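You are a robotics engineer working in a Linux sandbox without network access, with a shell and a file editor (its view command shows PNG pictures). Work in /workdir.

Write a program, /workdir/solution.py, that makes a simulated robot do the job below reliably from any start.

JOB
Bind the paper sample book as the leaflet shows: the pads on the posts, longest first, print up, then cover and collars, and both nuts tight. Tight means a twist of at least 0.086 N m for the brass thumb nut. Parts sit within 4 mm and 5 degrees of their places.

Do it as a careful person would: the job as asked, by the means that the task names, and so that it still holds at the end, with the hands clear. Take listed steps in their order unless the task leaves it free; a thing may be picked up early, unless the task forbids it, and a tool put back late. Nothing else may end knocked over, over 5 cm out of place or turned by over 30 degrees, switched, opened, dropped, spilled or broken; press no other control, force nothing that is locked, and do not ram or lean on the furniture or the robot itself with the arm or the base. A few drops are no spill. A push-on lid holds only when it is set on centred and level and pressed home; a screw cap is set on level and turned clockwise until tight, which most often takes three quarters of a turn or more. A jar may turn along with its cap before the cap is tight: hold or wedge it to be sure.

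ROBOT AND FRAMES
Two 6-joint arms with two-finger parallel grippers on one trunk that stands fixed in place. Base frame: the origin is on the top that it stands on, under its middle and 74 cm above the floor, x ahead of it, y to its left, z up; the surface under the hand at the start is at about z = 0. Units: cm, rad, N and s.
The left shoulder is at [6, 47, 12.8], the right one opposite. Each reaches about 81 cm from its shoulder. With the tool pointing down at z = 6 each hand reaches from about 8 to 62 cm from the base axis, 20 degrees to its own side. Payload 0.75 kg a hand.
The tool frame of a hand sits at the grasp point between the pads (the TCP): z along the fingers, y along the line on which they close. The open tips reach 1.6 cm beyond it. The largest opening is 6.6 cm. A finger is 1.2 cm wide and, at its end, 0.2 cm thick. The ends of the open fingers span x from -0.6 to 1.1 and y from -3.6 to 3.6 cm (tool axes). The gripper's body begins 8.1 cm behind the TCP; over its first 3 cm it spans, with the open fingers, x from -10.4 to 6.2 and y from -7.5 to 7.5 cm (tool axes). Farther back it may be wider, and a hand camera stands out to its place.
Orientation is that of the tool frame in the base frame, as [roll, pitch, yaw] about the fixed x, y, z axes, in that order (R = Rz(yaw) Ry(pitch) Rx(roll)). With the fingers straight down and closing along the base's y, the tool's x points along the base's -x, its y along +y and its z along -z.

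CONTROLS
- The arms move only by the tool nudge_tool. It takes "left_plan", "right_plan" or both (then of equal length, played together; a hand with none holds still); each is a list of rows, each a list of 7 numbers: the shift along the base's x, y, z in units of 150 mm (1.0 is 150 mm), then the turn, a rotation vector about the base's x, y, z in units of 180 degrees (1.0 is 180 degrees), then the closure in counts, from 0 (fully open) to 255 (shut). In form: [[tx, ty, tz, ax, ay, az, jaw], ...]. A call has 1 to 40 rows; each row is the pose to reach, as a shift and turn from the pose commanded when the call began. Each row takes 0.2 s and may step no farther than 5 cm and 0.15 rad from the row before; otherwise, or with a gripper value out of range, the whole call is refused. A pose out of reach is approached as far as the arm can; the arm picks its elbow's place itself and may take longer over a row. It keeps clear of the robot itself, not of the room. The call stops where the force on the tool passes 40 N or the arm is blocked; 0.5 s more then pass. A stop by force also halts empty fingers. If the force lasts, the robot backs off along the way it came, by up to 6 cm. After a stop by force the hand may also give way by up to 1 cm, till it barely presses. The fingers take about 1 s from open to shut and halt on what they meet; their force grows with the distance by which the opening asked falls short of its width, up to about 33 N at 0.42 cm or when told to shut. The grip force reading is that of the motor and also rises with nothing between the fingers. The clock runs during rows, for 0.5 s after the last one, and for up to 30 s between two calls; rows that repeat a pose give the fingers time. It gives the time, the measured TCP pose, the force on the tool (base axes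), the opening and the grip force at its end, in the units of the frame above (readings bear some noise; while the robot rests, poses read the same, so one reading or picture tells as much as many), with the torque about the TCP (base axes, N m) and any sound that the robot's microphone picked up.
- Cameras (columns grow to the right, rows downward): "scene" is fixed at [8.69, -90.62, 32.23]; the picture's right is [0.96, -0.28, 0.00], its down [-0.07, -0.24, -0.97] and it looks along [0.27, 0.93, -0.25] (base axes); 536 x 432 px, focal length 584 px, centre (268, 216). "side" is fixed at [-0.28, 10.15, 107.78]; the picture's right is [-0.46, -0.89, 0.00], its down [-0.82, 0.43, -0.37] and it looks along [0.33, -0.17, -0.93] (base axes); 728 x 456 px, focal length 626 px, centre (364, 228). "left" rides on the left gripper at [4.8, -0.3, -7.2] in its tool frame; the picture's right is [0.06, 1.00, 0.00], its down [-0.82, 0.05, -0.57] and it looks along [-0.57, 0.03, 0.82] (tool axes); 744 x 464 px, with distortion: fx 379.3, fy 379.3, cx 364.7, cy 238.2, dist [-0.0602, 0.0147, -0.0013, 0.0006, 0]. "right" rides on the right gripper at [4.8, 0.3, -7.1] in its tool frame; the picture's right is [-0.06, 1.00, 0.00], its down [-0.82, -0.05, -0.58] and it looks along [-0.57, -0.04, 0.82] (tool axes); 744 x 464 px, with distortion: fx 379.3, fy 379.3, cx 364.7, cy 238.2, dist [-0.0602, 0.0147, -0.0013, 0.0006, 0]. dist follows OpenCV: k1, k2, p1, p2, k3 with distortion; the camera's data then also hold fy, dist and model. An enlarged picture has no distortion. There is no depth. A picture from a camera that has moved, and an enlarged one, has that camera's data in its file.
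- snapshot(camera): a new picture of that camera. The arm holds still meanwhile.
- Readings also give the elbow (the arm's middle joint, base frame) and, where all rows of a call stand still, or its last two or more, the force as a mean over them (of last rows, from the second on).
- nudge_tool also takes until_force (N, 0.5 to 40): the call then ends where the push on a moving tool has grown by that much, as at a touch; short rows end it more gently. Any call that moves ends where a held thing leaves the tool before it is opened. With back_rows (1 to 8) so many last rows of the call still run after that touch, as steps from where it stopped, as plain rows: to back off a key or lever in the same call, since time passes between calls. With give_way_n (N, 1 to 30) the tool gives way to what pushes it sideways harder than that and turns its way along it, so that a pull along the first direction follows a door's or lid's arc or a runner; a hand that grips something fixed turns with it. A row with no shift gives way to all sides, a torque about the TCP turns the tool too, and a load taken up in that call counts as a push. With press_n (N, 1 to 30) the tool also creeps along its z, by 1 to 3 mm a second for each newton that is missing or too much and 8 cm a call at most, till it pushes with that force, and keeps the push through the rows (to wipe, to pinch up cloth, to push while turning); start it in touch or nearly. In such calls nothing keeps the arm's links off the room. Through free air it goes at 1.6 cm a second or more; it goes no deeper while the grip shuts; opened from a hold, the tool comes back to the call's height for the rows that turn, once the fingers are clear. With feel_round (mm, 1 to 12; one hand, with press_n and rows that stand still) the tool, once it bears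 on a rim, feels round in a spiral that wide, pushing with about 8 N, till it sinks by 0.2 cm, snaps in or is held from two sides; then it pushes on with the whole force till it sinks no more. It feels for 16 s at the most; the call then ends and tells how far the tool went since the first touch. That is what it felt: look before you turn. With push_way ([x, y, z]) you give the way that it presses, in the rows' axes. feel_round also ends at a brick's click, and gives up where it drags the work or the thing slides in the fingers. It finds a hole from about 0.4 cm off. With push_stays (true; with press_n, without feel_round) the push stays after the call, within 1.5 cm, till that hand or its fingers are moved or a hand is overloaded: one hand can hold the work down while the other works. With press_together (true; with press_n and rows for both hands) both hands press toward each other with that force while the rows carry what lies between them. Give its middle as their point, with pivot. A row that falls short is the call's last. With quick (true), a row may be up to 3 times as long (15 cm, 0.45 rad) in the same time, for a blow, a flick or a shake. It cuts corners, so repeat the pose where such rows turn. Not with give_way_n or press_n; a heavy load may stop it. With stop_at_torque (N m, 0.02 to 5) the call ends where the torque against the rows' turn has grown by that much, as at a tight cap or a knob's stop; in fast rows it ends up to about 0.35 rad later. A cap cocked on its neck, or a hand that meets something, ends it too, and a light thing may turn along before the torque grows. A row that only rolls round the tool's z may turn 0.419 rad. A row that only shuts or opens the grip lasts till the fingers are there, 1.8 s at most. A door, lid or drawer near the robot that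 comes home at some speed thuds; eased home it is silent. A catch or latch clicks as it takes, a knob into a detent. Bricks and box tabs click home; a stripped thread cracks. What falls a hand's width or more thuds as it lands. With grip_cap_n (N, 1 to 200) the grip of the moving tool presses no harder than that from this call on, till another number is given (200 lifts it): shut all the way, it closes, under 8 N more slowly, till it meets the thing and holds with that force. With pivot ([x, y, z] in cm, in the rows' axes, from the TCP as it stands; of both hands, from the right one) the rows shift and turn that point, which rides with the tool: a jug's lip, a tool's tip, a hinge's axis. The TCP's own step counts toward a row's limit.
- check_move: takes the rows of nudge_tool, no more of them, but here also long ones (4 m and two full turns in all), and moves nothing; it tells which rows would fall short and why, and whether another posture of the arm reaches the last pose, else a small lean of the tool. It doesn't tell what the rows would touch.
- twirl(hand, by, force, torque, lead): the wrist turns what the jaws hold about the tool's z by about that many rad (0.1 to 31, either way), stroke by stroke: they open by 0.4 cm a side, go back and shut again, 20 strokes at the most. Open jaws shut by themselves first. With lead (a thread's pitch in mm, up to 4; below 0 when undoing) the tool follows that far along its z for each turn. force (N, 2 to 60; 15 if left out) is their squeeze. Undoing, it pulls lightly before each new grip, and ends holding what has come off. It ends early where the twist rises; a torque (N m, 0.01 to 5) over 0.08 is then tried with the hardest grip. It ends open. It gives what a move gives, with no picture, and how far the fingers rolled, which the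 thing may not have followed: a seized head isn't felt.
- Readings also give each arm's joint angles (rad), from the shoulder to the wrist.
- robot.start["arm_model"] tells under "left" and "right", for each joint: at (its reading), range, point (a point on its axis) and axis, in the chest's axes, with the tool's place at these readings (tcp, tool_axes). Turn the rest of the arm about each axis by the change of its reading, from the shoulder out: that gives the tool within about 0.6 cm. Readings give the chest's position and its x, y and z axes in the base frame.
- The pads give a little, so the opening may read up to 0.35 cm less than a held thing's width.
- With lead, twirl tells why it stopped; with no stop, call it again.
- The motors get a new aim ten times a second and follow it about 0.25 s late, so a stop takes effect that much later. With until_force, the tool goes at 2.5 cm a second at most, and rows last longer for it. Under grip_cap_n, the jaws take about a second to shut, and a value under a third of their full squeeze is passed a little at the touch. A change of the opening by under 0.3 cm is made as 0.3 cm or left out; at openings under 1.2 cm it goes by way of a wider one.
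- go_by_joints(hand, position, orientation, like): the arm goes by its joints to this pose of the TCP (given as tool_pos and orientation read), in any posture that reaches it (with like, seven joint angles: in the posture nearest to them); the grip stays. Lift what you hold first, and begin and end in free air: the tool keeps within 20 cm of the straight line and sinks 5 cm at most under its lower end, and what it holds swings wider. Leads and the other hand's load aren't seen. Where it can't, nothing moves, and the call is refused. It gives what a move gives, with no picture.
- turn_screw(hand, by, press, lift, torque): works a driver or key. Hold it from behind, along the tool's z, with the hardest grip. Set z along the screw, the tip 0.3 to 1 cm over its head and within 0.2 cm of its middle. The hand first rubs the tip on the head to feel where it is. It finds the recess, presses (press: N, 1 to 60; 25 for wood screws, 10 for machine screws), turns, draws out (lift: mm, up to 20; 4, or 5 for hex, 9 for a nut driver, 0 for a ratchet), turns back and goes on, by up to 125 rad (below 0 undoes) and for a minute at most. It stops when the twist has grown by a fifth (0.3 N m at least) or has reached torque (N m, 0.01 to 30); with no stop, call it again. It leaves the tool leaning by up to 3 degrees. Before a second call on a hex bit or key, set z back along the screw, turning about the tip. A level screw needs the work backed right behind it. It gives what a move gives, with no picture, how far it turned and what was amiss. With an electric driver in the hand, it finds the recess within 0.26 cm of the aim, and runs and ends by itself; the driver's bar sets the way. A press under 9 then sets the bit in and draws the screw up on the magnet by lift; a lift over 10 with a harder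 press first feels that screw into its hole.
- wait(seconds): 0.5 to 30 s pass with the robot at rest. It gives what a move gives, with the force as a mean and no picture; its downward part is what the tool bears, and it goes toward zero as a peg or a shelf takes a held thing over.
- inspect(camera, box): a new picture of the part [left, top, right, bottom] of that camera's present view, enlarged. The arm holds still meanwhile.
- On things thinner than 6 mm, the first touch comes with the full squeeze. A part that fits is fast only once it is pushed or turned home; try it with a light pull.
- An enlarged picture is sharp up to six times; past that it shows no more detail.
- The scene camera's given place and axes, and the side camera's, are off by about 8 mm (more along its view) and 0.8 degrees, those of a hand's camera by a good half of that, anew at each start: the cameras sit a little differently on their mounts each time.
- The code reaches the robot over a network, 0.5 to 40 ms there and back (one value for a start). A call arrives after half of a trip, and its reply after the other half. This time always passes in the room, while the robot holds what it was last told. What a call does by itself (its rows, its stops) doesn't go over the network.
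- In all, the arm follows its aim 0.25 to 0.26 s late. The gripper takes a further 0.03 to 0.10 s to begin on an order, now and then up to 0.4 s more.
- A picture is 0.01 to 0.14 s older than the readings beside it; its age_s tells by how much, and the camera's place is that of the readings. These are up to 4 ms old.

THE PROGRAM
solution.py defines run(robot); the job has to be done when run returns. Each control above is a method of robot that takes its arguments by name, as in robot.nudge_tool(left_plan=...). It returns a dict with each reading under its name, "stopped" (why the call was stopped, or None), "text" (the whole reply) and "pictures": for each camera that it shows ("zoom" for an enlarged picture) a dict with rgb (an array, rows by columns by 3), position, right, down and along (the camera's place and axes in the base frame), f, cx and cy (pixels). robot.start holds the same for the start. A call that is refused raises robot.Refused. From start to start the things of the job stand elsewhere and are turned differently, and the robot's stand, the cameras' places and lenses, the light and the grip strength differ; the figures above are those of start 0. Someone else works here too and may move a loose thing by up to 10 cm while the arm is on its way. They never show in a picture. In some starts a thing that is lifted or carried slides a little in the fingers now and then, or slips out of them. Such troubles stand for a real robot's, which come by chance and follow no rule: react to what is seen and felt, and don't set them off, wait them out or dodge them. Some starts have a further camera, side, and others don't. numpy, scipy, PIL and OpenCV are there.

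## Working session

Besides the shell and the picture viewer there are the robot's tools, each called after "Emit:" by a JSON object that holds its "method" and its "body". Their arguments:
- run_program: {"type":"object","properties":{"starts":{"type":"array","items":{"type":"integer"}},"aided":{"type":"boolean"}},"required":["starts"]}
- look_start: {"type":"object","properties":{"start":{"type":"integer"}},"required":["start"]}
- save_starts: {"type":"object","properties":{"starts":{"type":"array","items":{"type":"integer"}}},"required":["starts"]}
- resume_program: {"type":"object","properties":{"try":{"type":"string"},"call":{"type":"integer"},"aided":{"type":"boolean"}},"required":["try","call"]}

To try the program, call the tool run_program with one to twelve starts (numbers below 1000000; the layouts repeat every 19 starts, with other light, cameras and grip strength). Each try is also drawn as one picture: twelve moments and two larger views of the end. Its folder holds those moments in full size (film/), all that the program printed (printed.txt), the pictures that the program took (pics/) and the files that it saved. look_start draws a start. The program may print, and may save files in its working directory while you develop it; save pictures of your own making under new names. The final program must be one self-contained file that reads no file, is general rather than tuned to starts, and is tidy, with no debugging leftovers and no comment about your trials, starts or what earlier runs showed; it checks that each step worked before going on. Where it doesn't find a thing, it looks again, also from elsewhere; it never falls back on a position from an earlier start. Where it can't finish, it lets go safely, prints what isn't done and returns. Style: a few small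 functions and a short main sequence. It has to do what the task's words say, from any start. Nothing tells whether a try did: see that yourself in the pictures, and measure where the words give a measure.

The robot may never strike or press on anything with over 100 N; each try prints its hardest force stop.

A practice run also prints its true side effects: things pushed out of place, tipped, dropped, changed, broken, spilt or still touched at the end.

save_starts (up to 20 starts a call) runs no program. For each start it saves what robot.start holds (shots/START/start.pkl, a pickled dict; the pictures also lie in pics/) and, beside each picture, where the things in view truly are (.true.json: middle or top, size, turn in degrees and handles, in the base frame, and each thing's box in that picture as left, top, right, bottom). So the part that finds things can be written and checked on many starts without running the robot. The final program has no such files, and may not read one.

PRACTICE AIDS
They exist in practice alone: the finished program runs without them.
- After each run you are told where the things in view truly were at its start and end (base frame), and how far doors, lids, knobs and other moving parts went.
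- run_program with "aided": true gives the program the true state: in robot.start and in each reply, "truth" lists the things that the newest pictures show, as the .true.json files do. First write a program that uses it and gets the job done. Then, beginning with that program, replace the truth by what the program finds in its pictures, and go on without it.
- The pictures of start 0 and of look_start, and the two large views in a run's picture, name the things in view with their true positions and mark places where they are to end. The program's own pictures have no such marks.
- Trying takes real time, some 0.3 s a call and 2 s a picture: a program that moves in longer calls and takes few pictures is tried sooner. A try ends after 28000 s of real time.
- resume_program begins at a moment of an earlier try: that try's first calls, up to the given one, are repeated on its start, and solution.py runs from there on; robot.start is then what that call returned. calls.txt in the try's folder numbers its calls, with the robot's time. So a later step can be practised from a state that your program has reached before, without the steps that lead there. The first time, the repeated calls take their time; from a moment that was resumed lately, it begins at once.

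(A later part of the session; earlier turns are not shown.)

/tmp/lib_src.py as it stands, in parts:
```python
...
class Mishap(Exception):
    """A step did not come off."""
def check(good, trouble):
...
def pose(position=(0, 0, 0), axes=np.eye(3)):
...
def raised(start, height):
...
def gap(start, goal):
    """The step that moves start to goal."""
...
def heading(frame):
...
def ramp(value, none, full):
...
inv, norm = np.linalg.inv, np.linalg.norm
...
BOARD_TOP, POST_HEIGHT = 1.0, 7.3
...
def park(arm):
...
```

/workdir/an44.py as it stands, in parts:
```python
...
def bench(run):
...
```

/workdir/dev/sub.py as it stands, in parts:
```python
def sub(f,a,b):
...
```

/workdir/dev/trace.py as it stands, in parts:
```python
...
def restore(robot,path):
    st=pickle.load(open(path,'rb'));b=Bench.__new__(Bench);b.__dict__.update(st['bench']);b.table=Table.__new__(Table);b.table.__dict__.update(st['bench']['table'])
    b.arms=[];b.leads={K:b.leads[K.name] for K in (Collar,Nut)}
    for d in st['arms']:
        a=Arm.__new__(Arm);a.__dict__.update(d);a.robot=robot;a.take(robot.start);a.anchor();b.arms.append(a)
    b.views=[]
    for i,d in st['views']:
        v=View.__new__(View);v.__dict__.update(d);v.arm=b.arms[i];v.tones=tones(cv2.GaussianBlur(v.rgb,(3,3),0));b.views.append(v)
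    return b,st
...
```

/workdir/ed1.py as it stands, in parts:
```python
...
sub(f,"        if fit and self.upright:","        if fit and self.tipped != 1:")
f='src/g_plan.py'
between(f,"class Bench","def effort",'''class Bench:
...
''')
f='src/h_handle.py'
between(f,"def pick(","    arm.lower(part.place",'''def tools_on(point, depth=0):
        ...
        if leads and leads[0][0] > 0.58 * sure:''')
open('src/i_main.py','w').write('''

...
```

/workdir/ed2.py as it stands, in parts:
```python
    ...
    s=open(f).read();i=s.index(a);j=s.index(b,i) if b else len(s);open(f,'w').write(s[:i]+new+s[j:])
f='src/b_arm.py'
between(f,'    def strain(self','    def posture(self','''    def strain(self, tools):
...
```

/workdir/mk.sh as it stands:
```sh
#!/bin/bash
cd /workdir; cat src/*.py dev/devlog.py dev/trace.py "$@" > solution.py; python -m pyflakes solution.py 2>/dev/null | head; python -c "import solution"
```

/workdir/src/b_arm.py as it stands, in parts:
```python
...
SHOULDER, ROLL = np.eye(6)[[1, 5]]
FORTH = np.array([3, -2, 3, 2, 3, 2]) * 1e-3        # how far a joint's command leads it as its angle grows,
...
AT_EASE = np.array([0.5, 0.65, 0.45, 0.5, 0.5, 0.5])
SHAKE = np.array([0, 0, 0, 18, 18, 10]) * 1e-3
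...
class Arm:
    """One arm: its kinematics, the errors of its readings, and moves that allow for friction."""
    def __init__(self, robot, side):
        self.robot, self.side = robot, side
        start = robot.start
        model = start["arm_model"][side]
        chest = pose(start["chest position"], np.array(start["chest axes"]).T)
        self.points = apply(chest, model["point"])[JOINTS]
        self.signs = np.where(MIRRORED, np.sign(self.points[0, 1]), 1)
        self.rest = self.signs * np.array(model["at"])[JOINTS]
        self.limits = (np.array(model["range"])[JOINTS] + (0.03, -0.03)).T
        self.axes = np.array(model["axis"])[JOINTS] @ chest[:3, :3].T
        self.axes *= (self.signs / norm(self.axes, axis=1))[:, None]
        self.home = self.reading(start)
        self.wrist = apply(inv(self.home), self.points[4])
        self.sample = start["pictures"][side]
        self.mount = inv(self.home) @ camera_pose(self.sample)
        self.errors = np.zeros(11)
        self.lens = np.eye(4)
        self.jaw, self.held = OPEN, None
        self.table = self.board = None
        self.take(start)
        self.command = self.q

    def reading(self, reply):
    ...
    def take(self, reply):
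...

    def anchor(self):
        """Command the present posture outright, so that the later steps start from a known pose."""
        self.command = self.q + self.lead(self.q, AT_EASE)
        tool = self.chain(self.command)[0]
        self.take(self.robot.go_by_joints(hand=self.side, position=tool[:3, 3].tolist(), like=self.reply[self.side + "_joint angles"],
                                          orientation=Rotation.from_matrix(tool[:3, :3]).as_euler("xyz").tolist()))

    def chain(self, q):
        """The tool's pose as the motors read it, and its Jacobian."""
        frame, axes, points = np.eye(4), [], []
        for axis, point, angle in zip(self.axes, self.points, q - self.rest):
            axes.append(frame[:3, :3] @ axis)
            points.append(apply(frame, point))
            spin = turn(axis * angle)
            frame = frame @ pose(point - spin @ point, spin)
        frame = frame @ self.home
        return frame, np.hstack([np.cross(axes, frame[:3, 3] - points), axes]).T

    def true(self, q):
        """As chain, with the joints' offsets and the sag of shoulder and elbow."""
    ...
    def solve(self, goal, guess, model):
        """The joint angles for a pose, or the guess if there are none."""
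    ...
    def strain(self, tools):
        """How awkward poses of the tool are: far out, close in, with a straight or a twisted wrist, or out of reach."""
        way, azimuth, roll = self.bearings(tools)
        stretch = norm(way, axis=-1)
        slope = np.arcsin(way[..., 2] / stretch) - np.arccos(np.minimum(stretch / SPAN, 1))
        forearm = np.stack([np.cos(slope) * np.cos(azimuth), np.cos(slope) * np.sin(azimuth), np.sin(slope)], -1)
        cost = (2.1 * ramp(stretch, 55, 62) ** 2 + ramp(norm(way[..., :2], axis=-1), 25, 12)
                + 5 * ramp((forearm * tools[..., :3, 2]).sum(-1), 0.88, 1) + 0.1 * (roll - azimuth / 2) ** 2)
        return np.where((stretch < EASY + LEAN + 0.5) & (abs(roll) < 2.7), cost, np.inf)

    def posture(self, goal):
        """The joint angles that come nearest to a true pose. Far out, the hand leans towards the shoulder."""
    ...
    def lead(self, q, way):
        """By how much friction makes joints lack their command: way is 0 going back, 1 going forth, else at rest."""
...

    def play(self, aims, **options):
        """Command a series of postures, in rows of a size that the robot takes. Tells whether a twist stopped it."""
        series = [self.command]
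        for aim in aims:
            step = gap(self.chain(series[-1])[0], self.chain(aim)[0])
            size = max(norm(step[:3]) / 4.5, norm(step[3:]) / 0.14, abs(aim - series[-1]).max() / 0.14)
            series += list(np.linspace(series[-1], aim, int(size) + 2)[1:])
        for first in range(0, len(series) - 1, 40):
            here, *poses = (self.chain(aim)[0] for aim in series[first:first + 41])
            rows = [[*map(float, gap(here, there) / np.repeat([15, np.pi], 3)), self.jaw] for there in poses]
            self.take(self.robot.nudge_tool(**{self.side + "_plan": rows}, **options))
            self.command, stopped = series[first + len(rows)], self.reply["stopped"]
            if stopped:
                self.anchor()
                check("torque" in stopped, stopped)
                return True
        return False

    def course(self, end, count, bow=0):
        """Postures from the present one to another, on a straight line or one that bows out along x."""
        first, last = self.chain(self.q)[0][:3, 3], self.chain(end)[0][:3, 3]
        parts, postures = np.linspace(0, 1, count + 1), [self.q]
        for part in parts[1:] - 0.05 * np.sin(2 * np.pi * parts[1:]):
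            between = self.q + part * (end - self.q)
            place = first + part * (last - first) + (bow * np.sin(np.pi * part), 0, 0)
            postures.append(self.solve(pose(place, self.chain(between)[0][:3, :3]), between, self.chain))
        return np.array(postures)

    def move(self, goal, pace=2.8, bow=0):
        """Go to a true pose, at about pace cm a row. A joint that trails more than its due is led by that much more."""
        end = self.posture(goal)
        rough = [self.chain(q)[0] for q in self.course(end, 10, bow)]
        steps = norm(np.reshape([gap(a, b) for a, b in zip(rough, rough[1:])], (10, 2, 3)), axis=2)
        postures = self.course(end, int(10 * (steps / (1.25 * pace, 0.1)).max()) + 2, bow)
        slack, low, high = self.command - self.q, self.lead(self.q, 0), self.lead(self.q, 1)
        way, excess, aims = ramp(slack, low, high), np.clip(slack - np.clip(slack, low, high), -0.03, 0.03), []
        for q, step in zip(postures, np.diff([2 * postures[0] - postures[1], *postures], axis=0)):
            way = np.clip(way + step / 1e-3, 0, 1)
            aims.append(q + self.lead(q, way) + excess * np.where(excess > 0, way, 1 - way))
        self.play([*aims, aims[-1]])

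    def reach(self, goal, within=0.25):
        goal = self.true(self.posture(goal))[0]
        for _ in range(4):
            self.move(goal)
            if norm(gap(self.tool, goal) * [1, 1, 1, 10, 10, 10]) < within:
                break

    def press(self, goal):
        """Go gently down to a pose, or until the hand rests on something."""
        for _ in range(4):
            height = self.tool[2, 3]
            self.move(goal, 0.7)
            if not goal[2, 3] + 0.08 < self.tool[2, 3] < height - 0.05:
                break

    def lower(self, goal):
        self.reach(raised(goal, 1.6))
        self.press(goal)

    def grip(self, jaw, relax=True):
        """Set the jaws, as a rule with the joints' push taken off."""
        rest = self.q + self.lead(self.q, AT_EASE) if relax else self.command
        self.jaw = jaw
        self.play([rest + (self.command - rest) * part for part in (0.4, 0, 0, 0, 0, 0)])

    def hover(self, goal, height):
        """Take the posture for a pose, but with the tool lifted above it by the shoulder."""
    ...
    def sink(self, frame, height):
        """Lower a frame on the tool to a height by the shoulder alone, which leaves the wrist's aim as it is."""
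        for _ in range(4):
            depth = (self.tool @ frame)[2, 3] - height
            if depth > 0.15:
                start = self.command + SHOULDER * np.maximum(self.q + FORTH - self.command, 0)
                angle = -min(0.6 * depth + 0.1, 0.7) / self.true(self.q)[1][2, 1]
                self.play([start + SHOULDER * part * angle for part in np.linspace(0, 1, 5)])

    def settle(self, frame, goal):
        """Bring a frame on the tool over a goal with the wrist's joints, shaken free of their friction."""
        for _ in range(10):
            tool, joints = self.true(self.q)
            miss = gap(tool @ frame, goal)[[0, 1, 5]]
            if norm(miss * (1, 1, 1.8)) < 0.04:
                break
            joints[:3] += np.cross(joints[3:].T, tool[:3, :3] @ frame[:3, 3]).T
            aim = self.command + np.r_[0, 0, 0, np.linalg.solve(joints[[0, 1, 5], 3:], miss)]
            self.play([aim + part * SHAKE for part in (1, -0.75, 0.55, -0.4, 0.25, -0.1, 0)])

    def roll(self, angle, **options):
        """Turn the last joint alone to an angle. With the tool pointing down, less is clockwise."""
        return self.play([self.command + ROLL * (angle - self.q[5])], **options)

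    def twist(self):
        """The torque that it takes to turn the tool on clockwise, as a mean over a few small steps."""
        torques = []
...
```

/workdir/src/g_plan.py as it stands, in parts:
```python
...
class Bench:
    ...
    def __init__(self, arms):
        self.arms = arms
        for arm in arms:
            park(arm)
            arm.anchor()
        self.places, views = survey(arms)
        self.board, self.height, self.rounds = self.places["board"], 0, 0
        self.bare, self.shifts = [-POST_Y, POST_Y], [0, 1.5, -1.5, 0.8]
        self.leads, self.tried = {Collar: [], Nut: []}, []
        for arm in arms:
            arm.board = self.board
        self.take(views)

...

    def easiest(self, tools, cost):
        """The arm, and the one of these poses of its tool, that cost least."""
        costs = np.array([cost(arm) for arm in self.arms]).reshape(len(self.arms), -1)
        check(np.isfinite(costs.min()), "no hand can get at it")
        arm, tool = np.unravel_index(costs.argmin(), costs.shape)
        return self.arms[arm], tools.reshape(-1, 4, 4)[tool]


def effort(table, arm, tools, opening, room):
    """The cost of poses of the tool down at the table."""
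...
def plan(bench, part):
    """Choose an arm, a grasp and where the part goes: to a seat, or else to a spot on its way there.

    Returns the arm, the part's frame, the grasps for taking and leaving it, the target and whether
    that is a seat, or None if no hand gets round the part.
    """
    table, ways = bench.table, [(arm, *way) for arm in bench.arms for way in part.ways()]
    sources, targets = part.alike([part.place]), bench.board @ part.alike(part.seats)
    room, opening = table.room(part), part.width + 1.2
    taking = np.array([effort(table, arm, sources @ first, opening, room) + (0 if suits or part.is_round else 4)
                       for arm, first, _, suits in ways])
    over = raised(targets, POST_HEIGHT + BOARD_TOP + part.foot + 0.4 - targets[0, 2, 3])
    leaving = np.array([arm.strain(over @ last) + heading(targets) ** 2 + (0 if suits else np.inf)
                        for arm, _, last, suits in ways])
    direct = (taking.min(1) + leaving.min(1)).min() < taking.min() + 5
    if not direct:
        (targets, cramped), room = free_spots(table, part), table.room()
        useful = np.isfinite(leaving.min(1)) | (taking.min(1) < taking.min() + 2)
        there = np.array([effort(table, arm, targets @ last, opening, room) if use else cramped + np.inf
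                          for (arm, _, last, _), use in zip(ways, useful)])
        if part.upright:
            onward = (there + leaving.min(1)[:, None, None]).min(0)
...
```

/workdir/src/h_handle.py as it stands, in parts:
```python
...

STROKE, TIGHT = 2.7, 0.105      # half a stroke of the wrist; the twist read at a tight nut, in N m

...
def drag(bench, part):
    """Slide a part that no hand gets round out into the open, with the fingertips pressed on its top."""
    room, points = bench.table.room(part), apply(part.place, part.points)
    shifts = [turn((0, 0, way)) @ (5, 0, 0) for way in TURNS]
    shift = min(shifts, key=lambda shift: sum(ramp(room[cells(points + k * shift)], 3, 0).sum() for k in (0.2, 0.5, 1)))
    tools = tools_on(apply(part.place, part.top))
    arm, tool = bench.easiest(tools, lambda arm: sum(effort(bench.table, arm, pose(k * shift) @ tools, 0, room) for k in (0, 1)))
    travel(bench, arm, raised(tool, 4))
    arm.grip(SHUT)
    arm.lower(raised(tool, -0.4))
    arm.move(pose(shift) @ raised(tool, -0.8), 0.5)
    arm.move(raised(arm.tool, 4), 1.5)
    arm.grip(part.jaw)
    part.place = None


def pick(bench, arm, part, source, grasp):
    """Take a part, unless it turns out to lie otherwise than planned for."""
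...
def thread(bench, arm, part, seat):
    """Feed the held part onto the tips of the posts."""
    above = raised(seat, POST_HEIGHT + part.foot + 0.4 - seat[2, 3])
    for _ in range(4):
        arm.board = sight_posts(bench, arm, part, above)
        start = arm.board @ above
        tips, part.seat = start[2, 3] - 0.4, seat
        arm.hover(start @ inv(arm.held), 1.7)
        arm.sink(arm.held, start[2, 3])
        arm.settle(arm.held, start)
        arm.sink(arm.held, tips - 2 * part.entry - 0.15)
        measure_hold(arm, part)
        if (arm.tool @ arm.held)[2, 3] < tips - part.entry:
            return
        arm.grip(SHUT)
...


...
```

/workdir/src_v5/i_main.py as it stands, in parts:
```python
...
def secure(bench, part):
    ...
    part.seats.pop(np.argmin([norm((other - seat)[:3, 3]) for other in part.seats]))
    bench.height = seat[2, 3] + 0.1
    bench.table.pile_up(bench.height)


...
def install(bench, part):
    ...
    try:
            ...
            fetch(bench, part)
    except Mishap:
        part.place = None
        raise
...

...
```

```bash
cd /workdir; grep -n -B3 -A26 "not where" runs/033_start120/trace.txt | cut -c1-170; grep -n "twist" runs/033_start120/trace.txt | cut -c1-60 | tr '\n' ';'
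```

```text
262-[557]   twist 0.158 q5 2.40
263-[559] STATE 559
264-[562]   examine none
265:[562] PRINT nut: it is not where it was seen
266-[562] STATE 562
267-[596]   examine0 ok 0.98 [-1.  -0.   6.6] [ 0.  0. -0.] at [ 49.15 -10.25   1.26]
268-[596] PLAN nut right from [ 49.1 -10.3   1.3] -0.0 tilt 0.0 to [32.   0.   0.6] 30.0 False
269-[599]   fit ok 0.97 [2.6 1.9 2.3] [ 0.  0. -0.] at [ 49.41 -10.06   1.49]
270-[601]   fit ok 0.95 [-0.2 -0.4  0.9] [ 0. -0.  0.] at [ 49.39 -10.1    1.58]
271-[606]   press [-0.9  0.  -0.9] [-0.2  0.3  0. ] [0.8, 0.9, 9.5]
272-[607]   grip 255 1.41 [ 49.26 -10.07   2.69]
273-[609]   held ok 0.90 [-0.5 -0.1  2.7] [-0.1 -0.6 -0. ] at [ 49.38 -10.05   5.83]
274-[617]   press [1.  3.3 1.1] [ 0.3 -0.1 -0. ] [-6.2, -9.7, 6.8]
275-[622]   examine0 ok 1.00 [ 1.4 -0.5 -0. ] [0. 0. 0.] at [32.14  0.2   0.6 ]
276-[622] PLAN nut left from [32.1  0.2  0.6] -30.0 tilt 0.0 to [40.8  8.2  8.1] -0.0 True
277-[627]   fit ok 0.98 [1.2 1.7 0.7] [ 0. -0.  0.] at [32.27  0.38  0.67]
278-[629]   fit ok 0.95 [-0.1  0.   0.6] [-0.  0.  0.] at [32.26  0.38  0.72]
279-[631]   press [-0.2  0.2 -0. ] [0.  0.1 0.1] [1.0, -3.2, 13.7]
280-[632]   grip 255 1.38 [32.33  0.49  1.71]
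281-[634]   held ok 1.00 [-0.3  0.2  0.6] [-0.9 -0.6  0. ] at [32.25  0.57  4.52]
282-[637]   posts ok 0.96 [ 0.6 -0.8  0. ] [-0.  0.  0.] at [40.76 10.02  1.22]
283-[637]   held ok 1.00 [ 0.2  0.  -0.5] [ 0.1 -0.2  0. ] at [41.58  9.92 11.41]
284-[638]   hover [-0.1 -0.9 12.3] [-1.1 -1.2 -0.1]
285-[640]   sink -0.04 [40.7   8.15 10.46] [-1.0, 1.5, 1.7]
286-[642]   settle [-0.2 -0.3 -2.8] [ 0.2 -0.2 -0.3]
287-[643]   sink 0.03 [40.78  8.15  9.72] [-2.0, 4.4, 1.6]
288-[644]   held ok 1.00 [-0.3 -0.   0.6] [-0.6 -0.8 -0. ] at [40.73  8.21  8.8 ]
289-[645]   roll -2.69 [40.58  8.11  9.56] [-2.5, 3.6, 4.7] [-0.02, -0.02, 0.05] 
290-[650]   fit ok 0.98 [ 0.1 -0.1  0.7] [-0. -0. -0.] at [40.77  8.21  8.74]
291-[652]   roll 2.69 [40.88  8.24 11.79] [-5.3, 6.0, -1.9] [-0.14, -0.11, 0.03] 
249:[523]   twist 0.133 q5 -0.20;254:[535]   twist 0.145 q5 2.11;262:[557]   twist 0.158 q5 2.40;324:[713]   twist 0.129 q5 -0.12;329:[725]   twist 0.15 q5 2.04;334:[737]   twist 0.058 q5 2.38;339:[749]   twist 0.1 q5 2.34;347:[770]   twist 0.102 q5 2.42;352:[782]   twist 0.102 q5 2.42;357:[794]   twist 0.101 q5 2.42;362:[806]   twist 0.079 q5 2.36;367:[818]   twist 0.173 q5 2.24;
```

```bash
cd /workdir; rm -rf src_v6; cp -r src src_v6; cat dev/sub.py; cat > ed3.py <<'E'
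import sys;sys.path.insert(0,'dev')
from sub import sub
def between(f,a,b,new):
    s=open(f).read();i=s.index(a);j=s.index(b,i);open(f,'w').write(s[:i]+new+s[j:])
B='src/b_arm.py'
sub(B,"""        self.take(start)
        self.command = self.q
""","""        self.take(start)
        self.command, self.went, self.anchored = self.q, np.zeros(6), False
""")
between(B,"    def anchor(self):","    def chain(self, q):",'''    def anchor(self):
        """Command the present posture outright, so that the later steps start from a known pose."""
        self.command, self.went = self.q + self.lead(self.q, AT_EASE), np.zeros(6)
        tool = self.chain(self.command)[0]
        angles = Rotation.from_matrix(tool[:3, :3]).as_euler("xyz")
        try:
            self.take(self.robot.go_by_joints(hand=self.side, position=tool[:3, 3].tolist(), orientation=angles.tolist(),
                                              like=self.reply[self.side + "_joint angles"]))
            self.anchored = True
        except self.robot.Refused:
            self.anchored = False

''')
between(B,"        cost = (2.1 * ramp(stretch","        return np.where((stretch",'''        body = (tools @ (0, 0, -9, 1))[..., :2]
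        off_stand = norm(body - self.points[0, :2], axis=-1) - 2 * ramp(abs(roll), 0, 0.6)
        cost = (2.1 * ramp(stretch, 55, 62) ** 2 + 8 * ramp(off_stand, 17.5, 13.5) + 6 * ramp(norm(body, axis=-1), 15, 7)
                + 5 * ramp((forearm * tools[..., :3, 2]).sum(-1), 0.88, 1) + 0.1 * (roll - azimuth / 2) ** 2
                + ramp(norm(way[..., :2], axis=-1), 25, 12))
''')
between(B,"    def play(self, aims","    def course(self",'''    def divided(self, aims):
        """The commanded posture and further ones, with as many between as keep each step to the size of a row."""
        series, aims = [self.command], list(aims)
        while aims:
            step, turns = gap(self.chain(series[-1])[0], self.chain(aims[0])[0]), aims[0] - series[-1]
            count = int(max(norm(step[:3]) / 4.5, norm(step[3:]) / 0.14, abs(turns).max() / 0.14)) + 1
            if count > 1:
                aims.insert(0, series[-1] + turns / count)
            else:
                series.append(aims.pop(0))
        return series

    def play(self, aims, **options):
        """Command a series of postures. Tells whether a twist stopped it."""
        series, before = self.divided(aims), self.q
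        for first in range(0, len(series) - 1, 40):
            here, *poses = (self.chain(aim)[0] for aim in series[first:first + 41])
            rows = [[*map(float, gap(here, there) / np.repeat([15, np.pi], 3)), self.jaw] for there in poses]
            self.take(self.robot.nudge_tool(**{self.side + "_plan": rows}, **options))
            self.command, self.went = series[first + len(rows)], self.q - before
            stopped = self.reply["stopped"] or "out of reach" in self.reply["text"] and "the arm fell short"
            if stopped:
                self.anchor()
                check("torque" in stopped, stopped)
                return True
        if not self.anchored:
            self.anchor()
        return False

''')
between(B,"    def move(self, goal","    def reach(self",'''    def move(self, goal, pace=2.8, bow=0):
        """Go to a true pose, at about pace cm a row. A joint that goes on its way keeps the lead that it has."""
        end = self.posture(goal)
        rough = [self.chain(q)[0] for q in self.course(end, 10, bow)]
        steps = norm(np.reshape([gap(a, b) for a, b in zip(rough, rough[1:])], (10, 2, 3)), axis=2)
        postures = self.course(end, int(10 * (steps / (1.25 * pace, 0.1)).max()) + 2, bow)
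        slack, low, high = self.command - self.q, self.lead(self.q, 0), self.lead(self.q, 1)
        way = first = np.where(abs(self.went) > 0.008, self.went > 0, ramp(slack, low, high))
        excess, aims = np.clip(slack - self.lead(self.q, way), -0.03, 0.03), []
        for q, step in zip(postures, np.diff([2 * postures[0] - postures[1], *postures], axis=0)):
            way = np.clip(way + step / 1e-3, 0, 1)
            aims.append(q + self.lead(q, way) + excess * (1 - abs(way - first)))
        self.play([*aims, aims[-1]])

''')
between(B,"    def press(self, goal","    def grip(self",'''    def press(self, goal):
        """Go gently down to a pose, or until the hand rests on something."""
        for _ in range(5):
            height = self.tool[2, 3] - goal[2, 3]
            self.move(raised(goal, 0.7 * (height > 1.2)), 0.7)
            rest = self.tool[2, 3] - goal[2, 3]
            if rest < 0.12 or rest > height - 0.2 and SHOULDER @ (self.command - self.q) > 0.01:
                break

    def lower(self, goal):
        """Come down to a pose from above, once more if the joints slip past it."""
        for _ in range(3):
            self.reach(raised(goal, 1.6))
            self.press(goal)
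            if self.tool[2, 3] > goal[2, 3] - 0.4:
                break

''')
between(B,"        for _ in range(4):\n            depth","    def roll(self",'''        start = self.command + SHOULDER * np.maximum(self.q + FORTH - self.command, 0)
        for _ in range(4):
            depth = (self.tool @ frame)[2, 3] - height
            if depth > 0.15:
                angle = -min(0.6 * depth + 0.1, 0.7) / self.true(self.q)[1][2, 1]
                self.play([start + SHOULDER * part * angle for part in np.linspace(0, 1, 5)])
                start = self.command

    def settle(self, frame, goal):
        """Bring a frame on the tool over a goal with the wrist's joints, shaken free of their friction."""
        aim = np.where(SHAKE > 0, self.command, self.q + self.lead(self.q, AT_EASE - 0.2 * SHOULDER))
        for _ in range(10):
            tool, joints = self.true(self.q)
            miss = gap(tool @ frame, goal)[[0, 1, 5]]
            if norm(miss * (1, 1, 1.8)) < 0.04:
                break
            joints[:3] += np.cross(joints[3:].T, tool[:3, :3] @ frame[:3, 3]).T
            aim = aim + np.r_[0, 0, 0, np.linalg.solve(joints[[0, 1, 5], 3:], miss)]
            self.play([aim + part * SHAKE for part in (1, -0.75, 0.55, -0.4, 0.25, -0.1, 0)])

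''')
G='src/g_plan.py'
sub(G,"""        for arm in arms:
            park(arm)
            arm.anchor()
        self.places""","""        self.places""")
sub(G,"""        self.leads, self.tried = {Collar: [], Nut: []}, []
""","""        self.leads, self.tried = {Collar: [], Nut: []}, []
        self.mishaps, self.chance = 0, np.random.default_rng(0)
""")
sub(G,"""    def easiest(self, tools, cost):
        \"\"\"The arm, and the one of these poses of its tool, that cost least.\"\"\"
        costs = np.array([cost(arm) for arm in self.arms]).reshape(len(self.arms), -1)
""","""    def varied(self, costs):
        \"\"\"Costs with the more chance in them, the more often the present part has given trouble.\"\"\"
        return costs + np.clip(self.mishaps - 1, 0, 4) * self.chance.random(np.shape(costs))

    def easiest(self, tools, cost):
        \"\"\"The arm, and the one of these poses of its tool, that cost least.\"\"\"
        costs = self.varied([cost(arm) for arm in self.arms]).reshape(len(self.arms), -1)
""")
sub(G,"return costs + np.clip(self.mishaps - 1, 0, 4) * self.chance.random(np.shape(costs))","return np.clip(self.mishaps - 1, 0, 4) * self.chance.random(np.shape(costs)) + costs")
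sub(G,"""    taking = np.array([effort(table, arm, sources @ first, opening, room) + (0 if suits or part.is_round else 4)
                       for arm, first, _, suits in ways])
    over = raised(targets, POST_HEIGHT + BOARD_TOP + part.foot + 0.4 - targets[0, 2, 3])
    leaving = np.array([arm.strain(over @ last) + heading(targets) ** 2 + (0 if suits else np.inf)
                        for arm, _, last, suits in ways])""","""    taking = bench.varied([effort(table, arm, sources @ first, opening, room) + (0 if suits or part.is_round else 4)
                           for arm, first, _, suits in ways])
    over = raised(targets, POST_HEIGHT + BOARD_TOP + part.foot + 0.4 - targets[0, 2, 3])
    leaving = np.array([arm.strain(over @ last) + heading(targets) ** 2 + (0 if suits else np.inf)
                        for arm, _, last, suits in ways])""")
H='src/h_handle.py'
sub(H,"above = raised(seat, POST_HEIGHT + part.foot + 0.4 - seat[2, 3])","above = raised(seat, POST_HEIGHT + part.foot + HEADROOM - seat[2, 3])")
sub(H,"tips, part.seat = start[2, 3] - 0.4, seat","tips, part.seat = start[2, 3] - HEADROOM, seat")
sub(H,"arm.hover(start @ inv(arm.held), 1.7)","arm.hover(start @ inv(arm.held), 1.5)")
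sub(H,"STROKE, TIGHT = 2.7,","HEADROOM = 0.6                  # under a part while it is lined up over the posts\nSTROKE, TIGHT = 2.7,")
I='src/i_main.py'
sub(I,"""    bench.height = seat[2, 3] + 0.1
""","""    bench.height, bench.mishaps = seat[2, 3] + 0.1, 0
""")
sub(I,"""        part.place = None
        raise
""","""        part.place = None
        bench.mishaps += 1
        raise
""")
sub('dev/trace.py',"b.arms=[];","b.mishaps=0;b.chance=np.random.default_rng(0);b.arms=[];")
E
python ed3.py; ./mk.sh; grep -n "stand_off" -A3 src/f_parts.py
```

```text
def sub(f,a,b):
    s=open(f).read(); assert s.count(a)==1,(f,a,s.count(a)); open(f,'w').write(s.replace(a,b))
52:    def stand_off(self, eye):
53-        """How far off its way onto the posts it lets an eye, given in its frame, see their tips."""
54-        return np.array([-HOLE_END - 3 * (HOLE_END - eye[0]) / eye[2], 0, 0.8])
55-
--
87:    def stand_off(self, eye):
88-        return np.array([1, 0, 1.8])
89-
90-    @classmethod
```

```bash
cd /workdir; python - <<'E'
import sys;sys.path.insert(0,'dev')
from sub import sub
sub('src/f_parts.py',"/ eye[2], 0, 0.8])","/ eye[2], 0, 0.6])")
sub('src/f_parts.py',"np.array([1, 0, 1.8])","np.array([1, 0, 1.6])")
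sub('src/i_main.py',"    except Mishap:\n        part.place = None","    except Exception:\n        part.place = None")
E
cat > dev/drops.py <<'E'

RNG=[None];INTRAVEL=[False];DROPS=[0]
_travel=travel
def travel(*a,**k):
    INTRAVEL[0]=True
    try: return _travel(*a,**k)
    finally: INTRAVEL[0]=False
_play=Arm.play
def play(a,aims,**o):
    if RNG[0] is None: RNG[0]=np.random.default_rng(int(abs(a.robot.start['left_tool_pos'][0]*1e4+a.robot.start['right_tool_pos'][1]*1e2)))
    if INTRAVEL[0] and a.held is not None and len(aims)>7 and DROPS[0]<MAXDROPS and RNG[0].random()<(PSHEET if a.opening>3 else PROUND):
        k=RNG[0].integers(2,len(aims)-2);DROPS[0]+=1
        series=a.divided(aims[:k+3]);here=a.chain(series[0])[0];jaw=0 if a.opening>3 else 150
        rows=[[*map(float,gap(here,a.chain(s)[0])/np.repeat([15,np.pi],3)),255 if i<len(series)-4 else jaw] for i,s in enumerate(series[1:])]
        where=(a.true(series[-3])[0]@a.held)[:3,3].round(1)
        a.take(a.robot.nudge_tool(**{a.side+'_plan':rows}));a.jaw=jaw;a.held=None;a.anchor()
        raise Mishap('DROP at %s'%where)
    return _play(a,aims,**o)
Arm.play=play
MAXDROPS,PSHEET,PROUND=6,0.3,0.3
E
./mk.sh dev/drops.py
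```

```text
(no output)
```

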